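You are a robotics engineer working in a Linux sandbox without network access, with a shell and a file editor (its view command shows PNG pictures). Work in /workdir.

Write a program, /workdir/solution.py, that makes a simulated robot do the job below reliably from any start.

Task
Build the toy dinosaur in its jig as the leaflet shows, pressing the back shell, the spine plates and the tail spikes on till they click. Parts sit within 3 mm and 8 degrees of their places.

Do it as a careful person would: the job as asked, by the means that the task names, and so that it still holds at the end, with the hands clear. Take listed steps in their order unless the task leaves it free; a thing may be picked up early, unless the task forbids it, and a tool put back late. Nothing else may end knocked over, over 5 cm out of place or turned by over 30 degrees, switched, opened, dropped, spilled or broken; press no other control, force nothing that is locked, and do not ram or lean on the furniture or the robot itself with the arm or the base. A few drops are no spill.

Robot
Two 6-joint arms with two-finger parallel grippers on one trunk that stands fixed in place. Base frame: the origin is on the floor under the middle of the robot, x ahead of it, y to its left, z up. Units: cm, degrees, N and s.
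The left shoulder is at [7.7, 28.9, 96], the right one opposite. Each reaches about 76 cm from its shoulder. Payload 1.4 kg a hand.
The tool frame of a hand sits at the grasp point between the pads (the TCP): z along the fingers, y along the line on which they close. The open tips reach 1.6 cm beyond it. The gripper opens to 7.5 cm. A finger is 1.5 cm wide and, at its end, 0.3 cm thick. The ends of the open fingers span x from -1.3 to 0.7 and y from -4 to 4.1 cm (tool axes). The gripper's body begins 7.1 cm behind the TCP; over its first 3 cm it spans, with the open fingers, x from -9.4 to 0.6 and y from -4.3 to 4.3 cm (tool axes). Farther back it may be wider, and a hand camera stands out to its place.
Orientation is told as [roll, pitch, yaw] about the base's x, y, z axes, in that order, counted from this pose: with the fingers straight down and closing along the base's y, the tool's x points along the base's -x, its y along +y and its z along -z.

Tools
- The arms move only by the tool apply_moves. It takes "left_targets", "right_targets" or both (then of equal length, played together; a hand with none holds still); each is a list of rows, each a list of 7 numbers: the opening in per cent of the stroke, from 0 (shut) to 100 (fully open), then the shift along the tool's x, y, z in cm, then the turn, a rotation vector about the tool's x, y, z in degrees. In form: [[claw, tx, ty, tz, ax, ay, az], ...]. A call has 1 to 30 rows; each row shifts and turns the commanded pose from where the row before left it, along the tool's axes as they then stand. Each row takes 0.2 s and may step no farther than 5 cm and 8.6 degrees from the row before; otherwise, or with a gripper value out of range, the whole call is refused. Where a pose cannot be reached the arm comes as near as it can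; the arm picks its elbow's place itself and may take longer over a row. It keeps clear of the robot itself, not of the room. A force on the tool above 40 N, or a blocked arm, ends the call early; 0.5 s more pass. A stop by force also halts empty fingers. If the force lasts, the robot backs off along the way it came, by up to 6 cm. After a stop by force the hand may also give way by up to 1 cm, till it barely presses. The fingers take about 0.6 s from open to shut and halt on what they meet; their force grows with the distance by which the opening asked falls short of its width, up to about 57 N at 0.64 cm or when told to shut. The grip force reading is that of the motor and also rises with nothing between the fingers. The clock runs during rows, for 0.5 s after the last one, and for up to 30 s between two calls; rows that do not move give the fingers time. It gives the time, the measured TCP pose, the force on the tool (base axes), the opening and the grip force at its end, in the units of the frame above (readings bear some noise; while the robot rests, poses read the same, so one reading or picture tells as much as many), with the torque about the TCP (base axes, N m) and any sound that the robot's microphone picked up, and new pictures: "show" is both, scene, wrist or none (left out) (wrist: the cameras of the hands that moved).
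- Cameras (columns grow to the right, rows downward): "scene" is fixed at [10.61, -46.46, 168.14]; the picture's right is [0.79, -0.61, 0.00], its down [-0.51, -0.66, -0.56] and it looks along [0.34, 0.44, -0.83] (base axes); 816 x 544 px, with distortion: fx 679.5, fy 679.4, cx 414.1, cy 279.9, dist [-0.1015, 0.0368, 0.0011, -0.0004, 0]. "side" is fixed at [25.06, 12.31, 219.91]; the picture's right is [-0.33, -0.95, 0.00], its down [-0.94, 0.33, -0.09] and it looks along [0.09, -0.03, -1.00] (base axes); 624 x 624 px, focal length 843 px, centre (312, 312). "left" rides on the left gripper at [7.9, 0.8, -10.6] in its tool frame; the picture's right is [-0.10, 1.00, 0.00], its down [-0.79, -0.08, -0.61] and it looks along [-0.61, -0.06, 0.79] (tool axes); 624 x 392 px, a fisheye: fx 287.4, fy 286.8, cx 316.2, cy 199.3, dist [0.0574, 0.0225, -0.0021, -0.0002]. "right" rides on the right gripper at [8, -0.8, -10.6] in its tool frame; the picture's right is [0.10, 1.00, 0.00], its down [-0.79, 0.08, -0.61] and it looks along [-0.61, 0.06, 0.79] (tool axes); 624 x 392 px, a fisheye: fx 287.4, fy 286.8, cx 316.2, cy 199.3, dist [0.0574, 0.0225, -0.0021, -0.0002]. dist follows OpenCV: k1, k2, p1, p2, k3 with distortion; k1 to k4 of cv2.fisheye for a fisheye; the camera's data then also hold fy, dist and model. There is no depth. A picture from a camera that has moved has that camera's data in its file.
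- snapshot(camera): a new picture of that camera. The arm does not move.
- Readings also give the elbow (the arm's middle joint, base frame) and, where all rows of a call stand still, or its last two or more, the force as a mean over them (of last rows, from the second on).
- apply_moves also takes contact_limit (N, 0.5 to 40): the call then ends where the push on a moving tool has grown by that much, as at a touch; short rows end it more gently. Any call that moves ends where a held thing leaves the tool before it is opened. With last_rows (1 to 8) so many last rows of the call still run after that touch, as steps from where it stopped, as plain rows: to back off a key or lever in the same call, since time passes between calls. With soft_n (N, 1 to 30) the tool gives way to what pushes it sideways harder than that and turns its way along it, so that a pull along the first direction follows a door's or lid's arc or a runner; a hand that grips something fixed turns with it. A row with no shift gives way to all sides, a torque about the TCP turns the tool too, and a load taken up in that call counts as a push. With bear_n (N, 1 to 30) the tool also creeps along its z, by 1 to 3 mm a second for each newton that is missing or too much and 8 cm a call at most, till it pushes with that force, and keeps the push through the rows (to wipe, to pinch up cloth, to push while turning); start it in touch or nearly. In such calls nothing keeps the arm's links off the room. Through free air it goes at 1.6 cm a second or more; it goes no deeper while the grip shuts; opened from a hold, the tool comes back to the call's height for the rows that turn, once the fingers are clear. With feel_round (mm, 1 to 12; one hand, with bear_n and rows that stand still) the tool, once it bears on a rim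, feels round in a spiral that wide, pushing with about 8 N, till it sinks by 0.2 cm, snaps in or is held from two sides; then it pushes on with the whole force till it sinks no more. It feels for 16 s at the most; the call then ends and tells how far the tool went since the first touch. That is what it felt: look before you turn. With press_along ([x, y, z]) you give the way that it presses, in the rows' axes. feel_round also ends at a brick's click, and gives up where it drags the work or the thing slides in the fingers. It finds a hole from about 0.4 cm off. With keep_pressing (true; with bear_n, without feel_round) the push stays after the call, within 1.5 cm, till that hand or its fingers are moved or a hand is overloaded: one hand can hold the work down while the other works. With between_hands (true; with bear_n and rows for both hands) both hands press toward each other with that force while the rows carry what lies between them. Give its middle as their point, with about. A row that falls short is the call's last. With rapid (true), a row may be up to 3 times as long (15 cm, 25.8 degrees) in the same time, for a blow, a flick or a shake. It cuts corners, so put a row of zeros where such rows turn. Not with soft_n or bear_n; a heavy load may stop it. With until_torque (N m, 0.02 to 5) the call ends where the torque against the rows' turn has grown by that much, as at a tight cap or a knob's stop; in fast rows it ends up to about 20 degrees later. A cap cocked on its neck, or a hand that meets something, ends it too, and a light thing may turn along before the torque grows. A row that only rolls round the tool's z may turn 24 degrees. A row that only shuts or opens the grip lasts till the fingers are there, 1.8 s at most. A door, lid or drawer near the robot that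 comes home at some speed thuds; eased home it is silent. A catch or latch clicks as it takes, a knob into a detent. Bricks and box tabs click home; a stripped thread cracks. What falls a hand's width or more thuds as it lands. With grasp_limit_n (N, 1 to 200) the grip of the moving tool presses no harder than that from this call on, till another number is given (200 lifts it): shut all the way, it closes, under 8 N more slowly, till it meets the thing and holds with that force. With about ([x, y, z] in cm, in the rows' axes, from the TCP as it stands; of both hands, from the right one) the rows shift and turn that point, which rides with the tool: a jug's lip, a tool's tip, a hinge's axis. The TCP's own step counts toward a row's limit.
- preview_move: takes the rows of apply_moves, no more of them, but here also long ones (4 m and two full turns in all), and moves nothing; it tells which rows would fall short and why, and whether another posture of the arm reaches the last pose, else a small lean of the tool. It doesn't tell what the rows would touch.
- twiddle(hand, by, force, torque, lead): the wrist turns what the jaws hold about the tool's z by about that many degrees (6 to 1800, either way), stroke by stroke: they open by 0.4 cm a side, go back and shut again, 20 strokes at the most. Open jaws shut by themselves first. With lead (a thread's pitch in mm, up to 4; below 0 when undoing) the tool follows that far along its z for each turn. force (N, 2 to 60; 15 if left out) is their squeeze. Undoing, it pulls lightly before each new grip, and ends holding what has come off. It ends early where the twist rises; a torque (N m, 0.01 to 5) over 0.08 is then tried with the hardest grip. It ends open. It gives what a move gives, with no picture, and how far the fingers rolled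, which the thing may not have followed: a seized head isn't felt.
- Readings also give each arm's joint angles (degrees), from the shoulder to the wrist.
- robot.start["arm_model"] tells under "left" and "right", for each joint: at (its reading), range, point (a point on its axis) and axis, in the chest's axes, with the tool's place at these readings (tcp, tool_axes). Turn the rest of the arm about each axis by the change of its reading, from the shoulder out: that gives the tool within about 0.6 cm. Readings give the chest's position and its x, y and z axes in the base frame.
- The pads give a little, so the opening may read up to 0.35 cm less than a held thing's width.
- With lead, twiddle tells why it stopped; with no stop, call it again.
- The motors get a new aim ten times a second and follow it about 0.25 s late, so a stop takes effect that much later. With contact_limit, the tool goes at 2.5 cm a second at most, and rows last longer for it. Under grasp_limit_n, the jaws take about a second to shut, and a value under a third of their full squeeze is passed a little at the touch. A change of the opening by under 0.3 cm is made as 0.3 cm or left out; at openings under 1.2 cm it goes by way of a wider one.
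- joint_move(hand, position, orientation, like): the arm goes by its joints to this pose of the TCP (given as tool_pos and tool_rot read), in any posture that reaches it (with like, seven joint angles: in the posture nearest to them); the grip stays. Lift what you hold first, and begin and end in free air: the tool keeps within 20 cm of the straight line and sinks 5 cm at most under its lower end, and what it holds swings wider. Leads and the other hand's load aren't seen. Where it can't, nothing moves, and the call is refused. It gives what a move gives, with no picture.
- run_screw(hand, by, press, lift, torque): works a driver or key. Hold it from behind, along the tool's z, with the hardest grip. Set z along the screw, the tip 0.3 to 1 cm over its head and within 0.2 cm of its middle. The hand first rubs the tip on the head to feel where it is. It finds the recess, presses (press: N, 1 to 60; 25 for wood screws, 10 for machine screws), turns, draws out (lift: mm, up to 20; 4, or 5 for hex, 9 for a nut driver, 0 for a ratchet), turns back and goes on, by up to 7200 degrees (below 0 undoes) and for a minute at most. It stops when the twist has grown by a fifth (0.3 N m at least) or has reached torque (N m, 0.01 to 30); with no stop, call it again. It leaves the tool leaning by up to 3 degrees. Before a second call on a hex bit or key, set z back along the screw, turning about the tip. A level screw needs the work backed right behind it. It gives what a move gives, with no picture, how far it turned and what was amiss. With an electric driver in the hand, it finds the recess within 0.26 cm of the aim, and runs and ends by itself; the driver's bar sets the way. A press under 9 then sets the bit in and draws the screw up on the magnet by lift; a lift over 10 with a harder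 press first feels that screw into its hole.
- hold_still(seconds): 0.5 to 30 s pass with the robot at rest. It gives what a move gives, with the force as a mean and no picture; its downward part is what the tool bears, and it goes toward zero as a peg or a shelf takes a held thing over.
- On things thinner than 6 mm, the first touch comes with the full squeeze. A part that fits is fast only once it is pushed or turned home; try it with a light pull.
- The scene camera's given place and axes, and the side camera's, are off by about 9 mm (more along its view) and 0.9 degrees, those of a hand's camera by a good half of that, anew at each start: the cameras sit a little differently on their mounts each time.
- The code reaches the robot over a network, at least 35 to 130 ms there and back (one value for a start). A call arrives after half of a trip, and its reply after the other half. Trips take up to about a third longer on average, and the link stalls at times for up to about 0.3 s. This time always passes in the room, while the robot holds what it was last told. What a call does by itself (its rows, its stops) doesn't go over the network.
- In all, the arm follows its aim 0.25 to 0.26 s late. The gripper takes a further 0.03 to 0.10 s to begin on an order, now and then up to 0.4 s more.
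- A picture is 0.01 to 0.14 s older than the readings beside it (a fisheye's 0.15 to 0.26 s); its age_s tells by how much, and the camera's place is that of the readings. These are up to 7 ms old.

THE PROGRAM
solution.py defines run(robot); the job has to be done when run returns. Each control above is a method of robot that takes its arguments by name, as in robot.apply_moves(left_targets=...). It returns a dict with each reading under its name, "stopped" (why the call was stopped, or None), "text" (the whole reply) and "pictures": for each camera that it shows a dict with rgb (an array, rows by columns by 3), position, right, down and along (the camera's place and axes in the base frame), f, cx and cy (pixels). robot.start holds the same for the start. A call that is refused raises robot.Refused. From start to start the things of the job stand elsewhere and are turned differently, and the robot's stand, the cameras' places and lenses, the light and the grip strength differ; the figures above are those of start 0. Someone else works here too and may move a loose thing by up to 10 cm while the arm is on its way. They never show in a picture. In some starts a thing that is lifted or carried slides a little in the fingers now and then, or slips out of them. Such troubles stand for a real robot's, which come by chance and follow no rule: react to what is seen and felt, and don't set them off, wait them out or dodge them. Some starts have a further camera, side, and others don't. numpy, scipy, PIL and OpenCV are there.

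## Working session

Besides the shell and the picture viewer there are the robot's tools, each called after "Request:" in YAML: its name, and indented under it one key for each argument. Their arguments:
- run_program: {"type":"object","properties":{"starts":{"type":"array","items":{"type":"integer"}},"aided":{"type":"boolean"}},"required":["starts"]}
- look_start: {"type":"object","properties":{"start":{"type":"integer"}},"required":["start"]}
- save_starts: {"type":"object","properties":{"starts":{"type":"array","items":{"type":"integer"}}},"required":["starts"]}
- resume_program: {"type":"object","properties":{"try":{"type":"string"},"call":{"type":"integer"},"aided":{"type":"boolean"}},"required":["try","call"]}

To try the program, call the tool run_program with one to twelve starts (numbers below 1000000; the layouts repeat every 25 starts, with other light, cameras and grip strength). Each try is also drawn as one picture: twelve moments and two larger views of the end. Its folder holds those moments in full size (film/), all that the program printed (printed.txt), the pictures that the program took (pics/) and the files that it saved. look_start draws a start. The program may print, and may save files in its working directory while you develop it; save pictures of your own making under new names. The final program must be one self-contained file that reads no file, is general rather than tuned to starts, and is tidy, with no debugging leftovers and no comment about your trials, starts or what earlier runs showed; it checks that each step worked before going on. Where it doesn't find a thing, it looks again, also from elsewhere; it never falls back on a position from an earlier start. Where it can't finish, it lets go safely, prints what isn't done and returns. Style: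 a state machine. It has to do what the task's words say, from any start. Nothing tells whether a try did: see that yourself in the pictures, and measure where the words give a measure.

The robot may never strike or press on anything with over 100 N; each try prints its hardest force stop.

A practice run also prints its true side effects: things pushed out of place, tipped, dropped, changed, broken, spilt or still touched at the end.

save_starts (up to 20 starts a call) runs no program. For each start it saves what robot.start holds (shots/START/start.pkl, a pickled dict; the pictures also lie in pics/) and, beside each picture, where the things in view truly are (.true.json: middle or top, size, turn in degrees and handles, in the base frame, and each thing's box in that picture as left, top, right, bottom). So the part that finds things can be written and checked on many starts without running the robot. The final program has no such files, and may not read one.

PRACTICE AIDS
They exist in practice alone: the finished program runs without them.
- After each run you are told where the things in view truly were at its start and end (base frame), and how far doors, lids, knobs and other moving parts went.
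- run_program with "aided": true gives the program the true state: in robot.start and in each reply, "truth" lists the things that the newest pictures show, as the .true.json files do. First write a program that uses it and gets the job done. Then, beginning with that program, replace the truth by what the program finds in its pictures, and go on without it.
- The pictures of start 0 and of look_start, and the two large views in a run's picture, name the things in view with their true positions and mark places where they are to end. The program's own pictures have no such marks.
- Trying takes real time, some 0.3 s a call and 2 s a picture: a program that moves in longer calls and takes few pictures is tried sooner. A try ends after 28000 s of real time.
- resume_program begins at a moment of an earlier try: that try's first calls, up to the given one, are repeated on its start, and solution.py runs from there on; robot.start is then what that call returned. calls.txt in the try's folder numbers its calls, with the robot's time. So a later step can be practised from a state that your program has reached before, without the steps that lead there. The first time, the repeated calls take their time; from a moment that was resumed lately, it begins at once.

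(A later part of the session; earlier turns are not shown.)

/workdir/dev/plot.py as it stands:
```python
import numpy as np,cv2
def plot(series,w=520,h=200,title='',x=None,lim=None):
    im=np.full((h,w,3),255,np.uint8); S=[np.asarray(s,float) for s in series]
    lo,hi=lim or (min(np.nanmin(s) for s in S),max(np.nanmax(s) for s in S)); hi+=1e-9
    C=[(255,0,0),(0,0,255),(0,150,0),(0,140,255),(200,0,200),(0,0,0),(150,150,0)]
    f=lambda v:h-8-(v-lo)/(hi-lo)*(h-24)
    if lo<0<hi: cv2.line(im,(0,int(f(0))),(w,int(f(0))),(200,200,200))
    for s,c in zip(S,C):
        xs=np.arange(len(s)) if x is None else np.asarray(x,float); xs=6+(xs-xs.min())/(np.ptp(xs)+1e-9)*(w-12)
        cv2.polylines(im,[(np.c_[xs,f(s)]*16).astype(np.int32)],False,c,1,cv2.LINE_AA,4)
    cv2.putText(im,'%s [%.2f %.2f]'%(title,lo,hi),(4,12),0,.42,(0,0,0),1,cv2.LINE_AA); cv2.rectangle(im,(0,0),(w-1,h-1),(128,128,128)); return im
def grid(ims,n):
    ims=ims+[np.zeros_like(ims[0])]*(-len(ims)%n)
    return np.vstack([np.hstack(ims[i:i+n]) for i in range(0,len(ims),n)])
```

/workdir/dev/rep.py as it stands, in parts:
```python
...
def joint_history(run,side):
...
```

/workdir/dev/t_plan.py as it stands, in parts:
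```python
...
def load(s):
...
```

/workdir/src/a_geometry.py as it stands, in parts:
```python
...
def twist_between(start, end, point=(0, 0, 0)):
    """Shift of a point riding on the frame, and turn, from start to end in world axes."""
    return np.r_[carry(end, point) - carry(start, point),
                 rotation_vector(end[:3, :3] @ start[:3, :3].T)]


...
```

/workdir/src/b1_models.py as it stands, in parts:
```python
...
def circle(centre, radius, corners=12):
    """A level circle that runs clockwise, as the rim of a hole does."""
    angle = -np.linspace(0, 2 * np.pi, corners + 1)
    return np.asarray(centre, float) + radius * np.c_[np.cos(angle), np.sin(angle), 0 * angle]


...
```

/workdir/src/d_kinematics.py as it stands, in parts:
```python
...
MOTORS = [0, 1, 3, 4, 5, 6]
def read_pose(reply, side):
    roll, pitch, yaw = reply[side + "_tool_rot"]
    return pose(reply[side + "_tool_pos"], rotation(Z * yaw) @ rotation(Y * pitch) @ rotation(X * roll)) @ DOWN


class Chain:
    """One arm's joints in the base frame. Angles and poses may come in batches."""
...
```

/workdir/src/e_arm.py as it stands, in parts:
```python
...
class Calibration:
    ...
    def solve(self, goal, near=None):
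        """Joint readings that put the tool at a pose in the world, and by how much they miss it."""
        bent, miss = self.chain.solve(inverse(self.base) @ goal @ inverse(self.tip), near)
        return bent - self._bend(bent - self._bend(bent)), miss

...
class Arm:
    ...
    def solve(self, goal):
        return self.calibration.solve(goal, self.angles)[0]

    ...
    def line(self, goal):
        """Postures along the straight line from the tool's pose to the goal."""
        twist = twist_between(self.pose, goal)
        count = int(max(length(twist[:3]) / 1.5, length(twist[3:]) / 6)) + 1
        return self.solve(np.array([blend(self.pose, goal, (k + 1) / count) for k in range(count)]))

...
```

View /workdir/v/a.png

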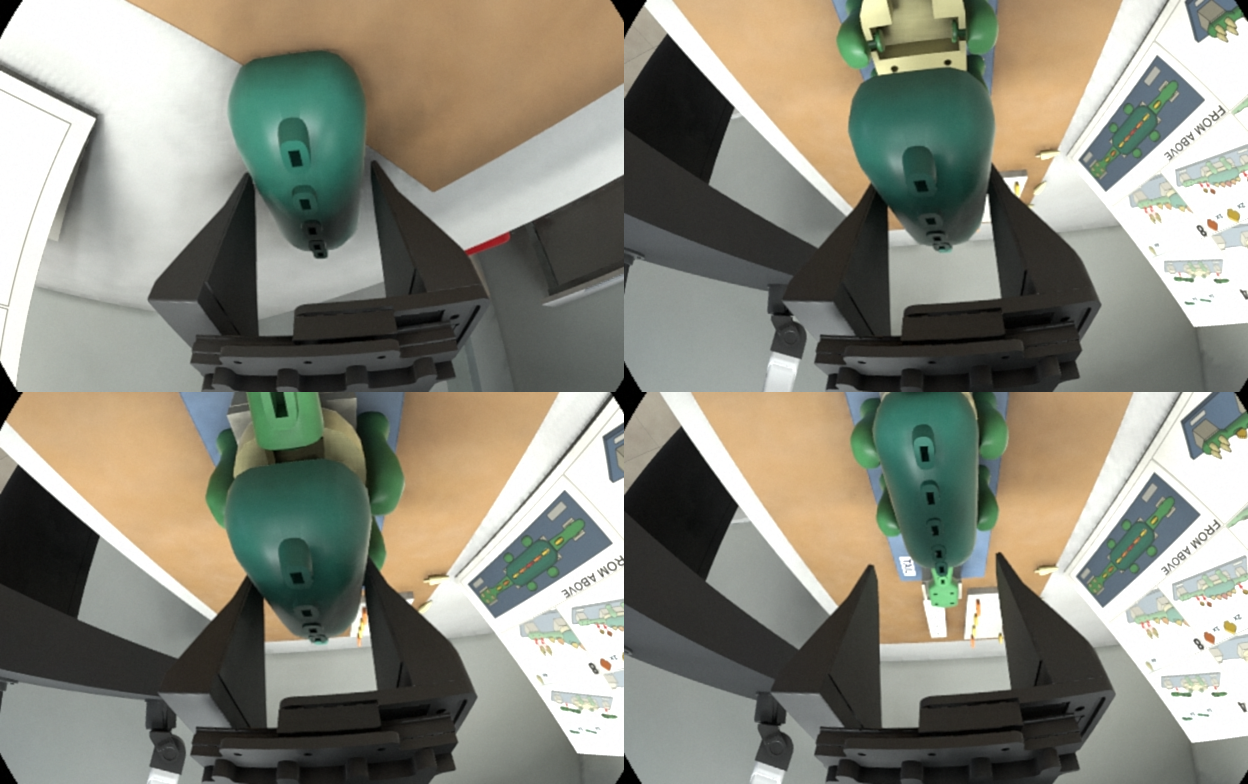

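```bash
cd /workdir && cat ex/e1.py ex/e2.py ex/e3.py | cut -c1-220; cat runs/010_start11/printed.txt | head -30 | cut -c1-200
```

```text
import pickle
DOWN=np.diag([-1.,1,-1,1])
LOG=[]
class A:
    def __init__(s,robot,side):
        s.robot,s.side=robot,side; s.K=Chain(robot.start,side); s.aim=read_pose(robot.start,side); s.claw=100
    def rows(s,goal):
        tw=twist_between(s.aim,goal); n=int(max(1,np.ceil(length(tw[:3])/3),np.ceil(length(tw[3:])/7.5))); rows=[]; a=s.aim
        for k in range(n):
            b=blend(s.aim,goal,(k+1)/n); d=inverse(a)@b; rows.append([s.claw,*map(float,d[:3,3]),*map(float,rotation_vector(d[:3,:3]))]); a=b
        return rows
    def go(s,goal,label,rest=2,**k):
        r=s.robot.apply_moves(**{s.side+'_targets':s.rows(goal)+[[s.claw,0,0,0,0,0,0]]*rest},**k); s.aim=goal; s.log(label,r); return r
    def log(s,label,r):
        s.r=r; LOG.append((s.side,label,s.aim,{k:v for k,v in r.items() if k!='pictures'},r.get('pictures',{}).get(s.side)))
    def jump(s,T):
        from scipy.spatial.transform import Rotation as Rot
        r=s.robot.joint_move(hand=s.side,position=list(map(float,T[:3,3])),orientation=list(map(float,Rot.from_matrix((T@DOWN)[:3,:3]).as_euler('xyz',degrees=True)))); s.aim=T; s.log('jump',r)
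def run(robot):
    for side,p,yaw,pitch in (('left',(38,14,86),-60,-10),('right',(42,-12,84),50,-20)):
        a=A(robot,side); T=pose(p,rotation(Z*yaw)@rotation(Y*pitch))@DOWN; home=a.aim
        a.jump(T); q=a.K.solve(T)[0]
        for k,d in enumerate([.15]*10+[-.15]*20+[.15]*14):
            q=q+d*np.array([1,1,1,2,2,2]); a.go(a.K.forward(q),'stair',show='wrist' if k%3==0 and side=='left' else 'none')
        for k in range(3): a.log('still',robot.hold_still(seconds=2))
        for k in range(16):
            q=q+np.random.uniform(-1.5,1.5,6); a.go(a.K.forward(q),'rand',rest=0)
        if side=='right':
            T=pose((46,-3,78),rotation(Z*40))@DOWN; a.claw=0; a.go(shifted(T,Z*6),'over'); a.go(T,'over',show='wrist')
            r=a.go(shifted(T,Z*-6),'touch',contact_limit=4,rest=0,show='wrist'); print(r['text'])
            for k in range(3): a.go(a.aim,'after',show='none')
            for k in range(6): a.go(shifted(a.aim,Z*-.3),'press',show='wrist' if k%2 else 'none')
            for k in range(9): a.go(shifted(a.aim,Z*.3),'ease',show='wrist' if k%3==2 else 'none')
            r=a.go(a.aim,'bear',rest=12,bear_n=12,show='wrist'); print(r['text'])
            a.go(a.aim,'after')
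            a.go(shifted(a.aim,Z*2),'up',show='wrist')
            print(robot.preview_move(right_targets=[[0,0,0,-1,0,0,0]]))
            a.go(shifted(a.aim,Z*10),'up')
        a.jump(home)
    pickle.dump((LOG,{k:v for k,v in robot.start.items() if k!='pictures'}),open('log.pkl','wb'))

def run(robot):
    side,p,yaw,pitch='left',(46,14,84),-60,-10
    a=A(robot,side); T=pose(p,rotation(Z*yaw)@rotation(Y*pitch))@DOWN; home=a.aim
    a.jump(T); q=a.K.solve(T)[0]
    for k in range(3): a.go(a.aim,'still')
    for j in (0,1,2,3):
        for k,d in enumerate([.1]*18+[-.1]*24):
            q=q+d*np.eye(6)[j]*(2 if j==3 else 1); a.go(a.K.forward(q),'j%d'%j,rest=0,show='none')
    pickle.dump((LOG,{k:v for k,v in robot.start.items() if k!='pictures'}),open('log.pkl','wb'))
FR=np.array([0.2, 0.65, 0.35, 0.65, 0.35, 0.3])
def run(robot):
    side,p,yaw,pitch='left',(46,14,82),-60,-10
    a=A(robot,side); T=pose(p,rotation(Z*yaw)@rotation(Y*pitch))@DOWN
    a.jump(T); K=a.K
    def follow(qs):
        rows=[]
        for q in qs:
            g=K.forward(q); rows+=a.rows(g); a.aim=g
        a.log('f',robot.apply_moves(left_targets=rows)); return K.solve(read_pose(a.r,side),q)[0]
    rng=np.random.default_rng(1); res={}; lags=[]; bias=np.zeros(6)
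    for trial in range(8):
      for m in 'ABCDE':
        G=shifted(T,np.r_[rng.uniform(-1,1,2),0]); t=K.solve(G)[0]
        up=K.solve(shifted(G,np.r_[rng.uniform(-1,1,2),2]))[0]
        c=t+bias; q=follow([up,up,c]); lags.append(c-q); E=[twist_between(G,read_pose(a.r,side))]; b=bias.copy()
        for it in range(6):
            e=t-q
            if m=='A': c=c+e; q=follow([c])
            if m=='B': c=c+.6*e; q=follow([c])
            if m=='C':
                c=t+b; q=follow([c+FR*s*(-1)**k for k,s in enumerate(np.linspace(2.6,.7,8))]+[c]); b+=(t-q)/(it+1.5)
            if m=='D': c=t+b+.7*FR*np.clip(e/.1,-1,1); q=follow([c]); b+=.3*(t-q)
            if m=='E': c=t+b; q=follow([c+.8*FR*np.clip(e/.1,-1,1)]*2+[c]); b+=.3*(t-q)
            E.append(twist_between(G,read_pose(a.r,side)))
        if m=='C': bias+=(b-bias)*.7
        res.setdefault(m,[]).append(E)
    rad=unit(np.r_[T[:2,3]-[6,30],0]); Bm=np.array([rad,np.cross(Z,rad),Z]); np.set_printoptions(precision=2,suppress=True)
    print('bias',bias,'lag',np.mean(lags,0),np.std(lags,0))
    for m,E in res.items():
        E=np.array(E); P=np.sqrt(((E[...,:3]@Bm.T)**2).mean(0))*10
        print(m,'rad',P[:,0].round(1),'tan',P[:,1].round(1),'z',P[:,2].round(1))
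    pickle.dump((LOG,{k:v for k,v in robot.start.items() if k!='pictures'}),open('log.pkl','wb'))
bias [-0.01 -0.37  0.37 -0.02  0.05  0.02] lag [ 0.03  0.27  0.73 -0.52  0.07  0.01] [0.23 0.59 0.62 0.34 0.16 0.33]
A rad [3.4 1.6 1.9 1.4 1.  0.9 1.6] tan [2.2 1.  0.8 0.8 0.6 0.2 0.3] z [6.1 2.  2.  1.6 1.  1.  1.8]
B rad [2.9 1.4 1.4 1.4 1.5 0.9 0.8] tan [1.6 0.7 0.5 0.4 0.3 0.5 0.6] z [6.8 2.1 1.2 1.1 1.7 1.3 1. ]
C rad [2.2 1.1 1.2 0.5 1.3 1.2 1. ] tan [2.4 1.  0.5 0.8 0.9 0.8 0.5] z [6.1 1.1 1.5 1.5 1.6 1.2 1. ]
D rad [3.3 2.9 1.2 1.2 0.9 1.1 0.8] tan [1.8 1.  0.7 0.4 0.5 0.4 0.4] z [7.6 3.3 1.3 1.  0.8 0.6 0.7]
E rad [2.9 1.6 1.  1.  0.6 1.  0.5] tan [1.9 1.  0.7 0.5 0.3 0.4 0.4] z [5.6 2.4 1.6 1.  0.8 0.7 0.9]
```

```bash
cd /workdir/dev && cat > an6.py <<'E'
from rep import *
from plot import *
ch,H=joint_history('016_start26','left')
pickle.dump([(h[0],h[1],h[2],h[3],h[4]['time']) for h in H],open('h16.pkl','wb'))
H=[h for h in H if 60<=h[0]<=520]
C=np.array([h[2] for h in H]); Q=np.array([h[3] for h in H]); N=np.array([h[1] for h in H])
dq=np.diff(Q,axis=0); dc=np.diff(C,axis=0); E=(C-Q)[1:]; Eb=C[1:]-Q[:-1]
ok=(N[1:]==1)&(np.abs(dc).max(1)<3)
print(ok.sum()); print('corr of c-q'); print(np.corrcoef(E[ok].T).round(2))
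ims=[]
for j in range(6):
    im=np.full((330,330,3),255,np.uint8); f=lambda v:int(165+v*70)
    cv2.line(im,(0,165),(330,165),(200,200,200)); cv2.line(im,(165,0),(165,330),(200,200,200)); cv2.line(im,(0,330),(330,0),(220,220,220))
    for a,b in zip(Eb[ok,j],dq[ok,j]): cv2.circle(im,(f(a),f(-b)),1,(0,0,200),-1)
    cv2.putText(im,'J%d x=c-q_before y=dq (70px/deg)'%(j+1),(4,12),0,.4,(0,0,0)); ims.append(im)
cv2.imwrite('/workdir/v/a.png',grid(ims,3))
z=(N[1:]==0); print('still rows dq rms',dq[z].std(0), 'max',np.abs(dq[z]).max(0))
E
python3 an6.py
```

```text
275
corr of c-q
[[ 1.   -0.07  0.06  0.04  0.39  0.41]
 [-0.07  1.    0.2  -0.42 -0.12  0.02]
 [ 0.06  0.2   1.   -0.8   0.15 -0.02]
 [ 0.04 -0.42 -0.8   1.   -0.07  0.06]
 [ 0.39 -0.12  0.15 -0.07  1.    0.38]
 [ 0.41  0.02 -0.02  0.06  0.38  1.  ]]
still rows dq rms [0.052 0.098 0.217 0.136 0.05  0.064] max [0.321 0.51  1.379 0.853 0.274 0.363]
```

View /workdir/v/a.png

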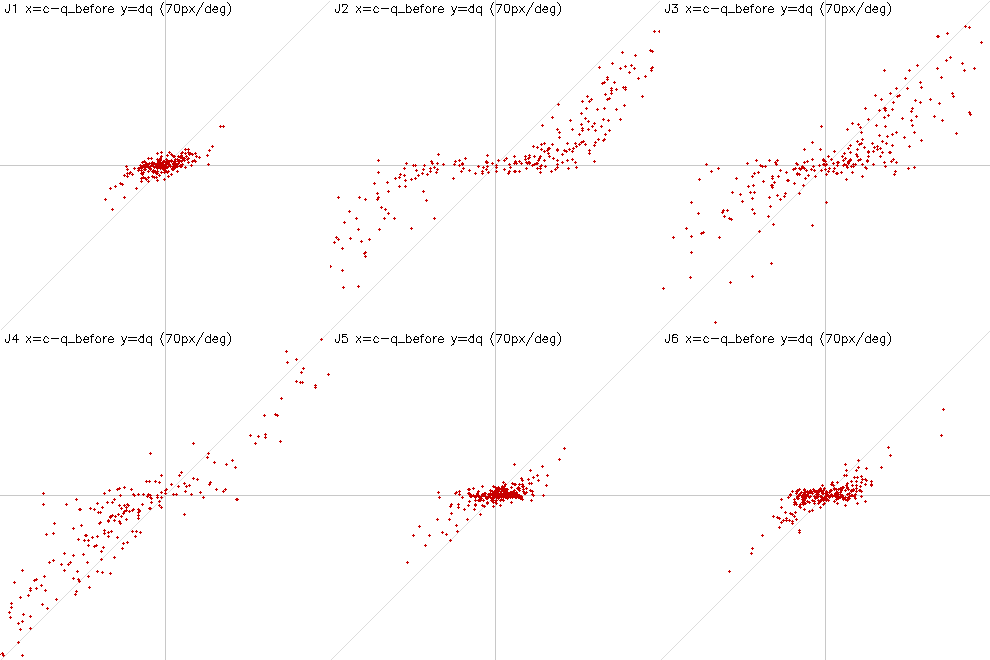

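```bash
cd /workdir/dev && cat > an7.py <<'E'
from rep import *
from plot import *
LOG,st=pickle.load(open('/workdir/runs/009_start11/log.pkl','rb')); ch=Chain(st,'left')
C=[];Q=[];L=[];P=[];F=[]
for side,label,aim,r,_ in LOG:
    q=ch.solve(read_pose(r,side),np.array(r[side+'_joint angles'])[MOTORS])[0]; Q.append(q); C.append(ch.solve(aim,q)[0]); L.append(label); P.append(twist_between(aim,read_pose(r,side))); F.append(r['left_wrist_force'])
C=np.array(C);Q=np.array(Q);P=np.array(P);F=np.array(F)
ims=[plot([C[:,j]-C[0,j],Q[:,j]-C[0,j]],620,200,'J%d'%(j+1)) for j in range(6)]+[plot(P[:,:3].T,620,200,'pos err'),plot(F.T,620,200,'force')]
cv2.imwrite('/workdir/v/a.png',grid(ims,2))
E
python3 an7.py; python3 - <<'E'
import pickle,numpy as np
np.set_printoptions(precision=2,suppress=True,linewidth=170)
H=pickle.load(open('/workdir/dev/h16.pkl','rb'))
for h,p in zip(H[1:],H):
    if h[1]==0 and 50<h[0]<300: print(h[0],p[1],'%.1f'%(h[4]-p[4]),(h[3]-p[3]),end=';')
E
```

```text
52 8 34.3 [-0.1  -0.15  0.35 -0.1   0.05  0.37];54 9 0.8 [ 0.02  0.01  0.02 -0.03 -0.    0.02];59 1 0.7 [ 0.01 -0.02  0.04 -0.02 -0.    0.01];61 1 1.9 [-0.07  0.06  0.06 -0.05 -0.07  0.03];62 0 0.7 [0. 0. 0. 0. 0. 0.];66 1 0.8 [ 0.    0.04 -0.06  0.02 -0.    0.  ];68 24 0.7 [ 0.01 -0.02  0.03 -0.01 -0.    0.01];72 1 0.7 [-0.01 -0.01  0.02 -0.01  0.   -0.01];88 1 0.9 [-0.07 -0.05  0.07 -0.08 -0.08  0.03];93 1 0.8 [-0.    0.04 -0.09  0.05  0.   -0.  ];154 17 66.0 [-0.32 -0.51  0.47  0.14 -0.09  0.26];156 7 0.8 [-0.01 -0.01  0.02 -0.    0.   -0.01];162 1 0.8 [ 0.03 -0.02  0.03 -0.01 -0.    0.03];165 1 1.1 [-0.06  0.04  0.08 -0.14 -0.09 -0.36];166 0 0.8 [0. 0. 0. 0. 0. 0.];171 1 0.8 [-0.06 -0.04 -0.06  0.2  -0.02 -0.06];173 15 0.7 [-0.   -0.   -0.02  0.02 -0.    0.  ];179 1 0.8 [ 0.   -0.02  0.04 -0.02 -0.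    0.  ];199 1 1.4 [ 0.07  0.01 -0.04  0.07  0.09 -0.03];206 1 0.8 [ 0.01  0.04 -0.06  0.03 -0.    0.01];207 0 3.8 [-0.   -0.05 -0.01 -0.04  0.04 -0.  ];209 6 0.8 [-0.    0.03 -0.05  0.03 -0.   -0.  ];216 1 0.7 [-0.03 -0.09  0.16 -0.16 -0.04 -0.02];223 1 1.2 [-0.07 -0.06  0.06 -0.11 -0.27 -0.06];224 0 0.7 [0. 0. 0. 0. 0. 0.];229 1 0.8 [ 0.02 -0.07  0.05  0.03  0.    0.02];231 12 0.7 [ 0.04  0.01 -0.04  0.    0.1   0.05];236 2 0.9 [-0.01 -0.09  0.09 -0.11 -0.02  0.02];242 1 2.0 [-0.14 -0.01  0.19 -0.27 -0.02 -0.01];247 2 0.7 [-0.01  0.05 -0.12  0.07  0.   -0.01];248 0 2.0 [-0.   -0.08  0.07 -0.1  -0.02  0.03];250 25 0.8 [-0.   -0.   -0.01  0.02 -0.   -0.  ];258 1 0.7 [-0.01 -0.04  0.07 -0.04 -0.   -0.01];260 1 1.2 [ 0.07 -0.02  0.11 -0.16  0.1  -0.14];261 0 0.7 [0. 0. 0. 0. 0. 0.];266 1 0.8 [ 0.06 -0.13 -0.1   0.03 -0.03 -0.02];268 11 0.7 [ 0.07  0.09  0.35 -0.08 -0.01  0.06];274 1 0.8 [-0.02  0.04 -0.08  0.12 -0.06  0.  ];294 1 1.1 [ 0.02  0.03  0.02 -0.04  0.01  0.02];
```

View /workdir/v/a.png

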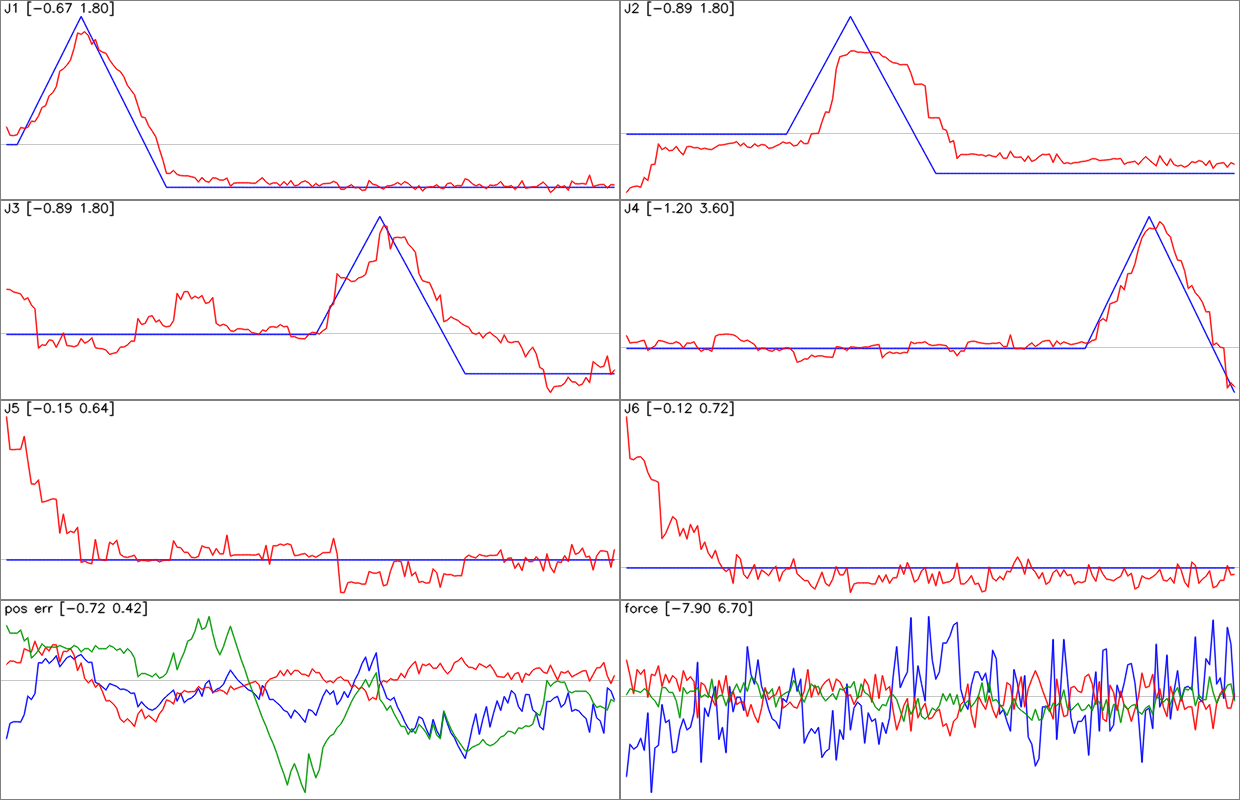

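```bash
cd /workdir && wc -l src/*.py && cat build.sh && ls runs | tail -20
```

```text
   196 src/a_geometry.py
    47 src/b0_paints.py
   228 src/b1_models.py
    52 src/b2_leaflet.py
   265 src/c_fitting.py
    88 src/d_kinematics.py
   218 src/e_arm.py
   134 src/f_routes.py
   181 src/g_scene.py
   132 src/h_finding.py
   154 src/i_planning.py
   192 src/j_skills.py
   139 src/k_builder.py
  2026 total
cd /workdir; cat src/*.py > solution.py; [ -n "$1" ] && cat "$@" >> solution.py; python3 -c "import ast;ast.parse(open('/workdir/solution.py').read())"; wc -l solution.py
011_start11
012_start11
013_start25
013_start33
013_start37
013_start38
013_start45
013_start46
013_start47
014_start26
014_start27
014_start28
014_start29
014_start30
014_start31
014_start32
014_start34
014_start45
015_start26
016_start26
```

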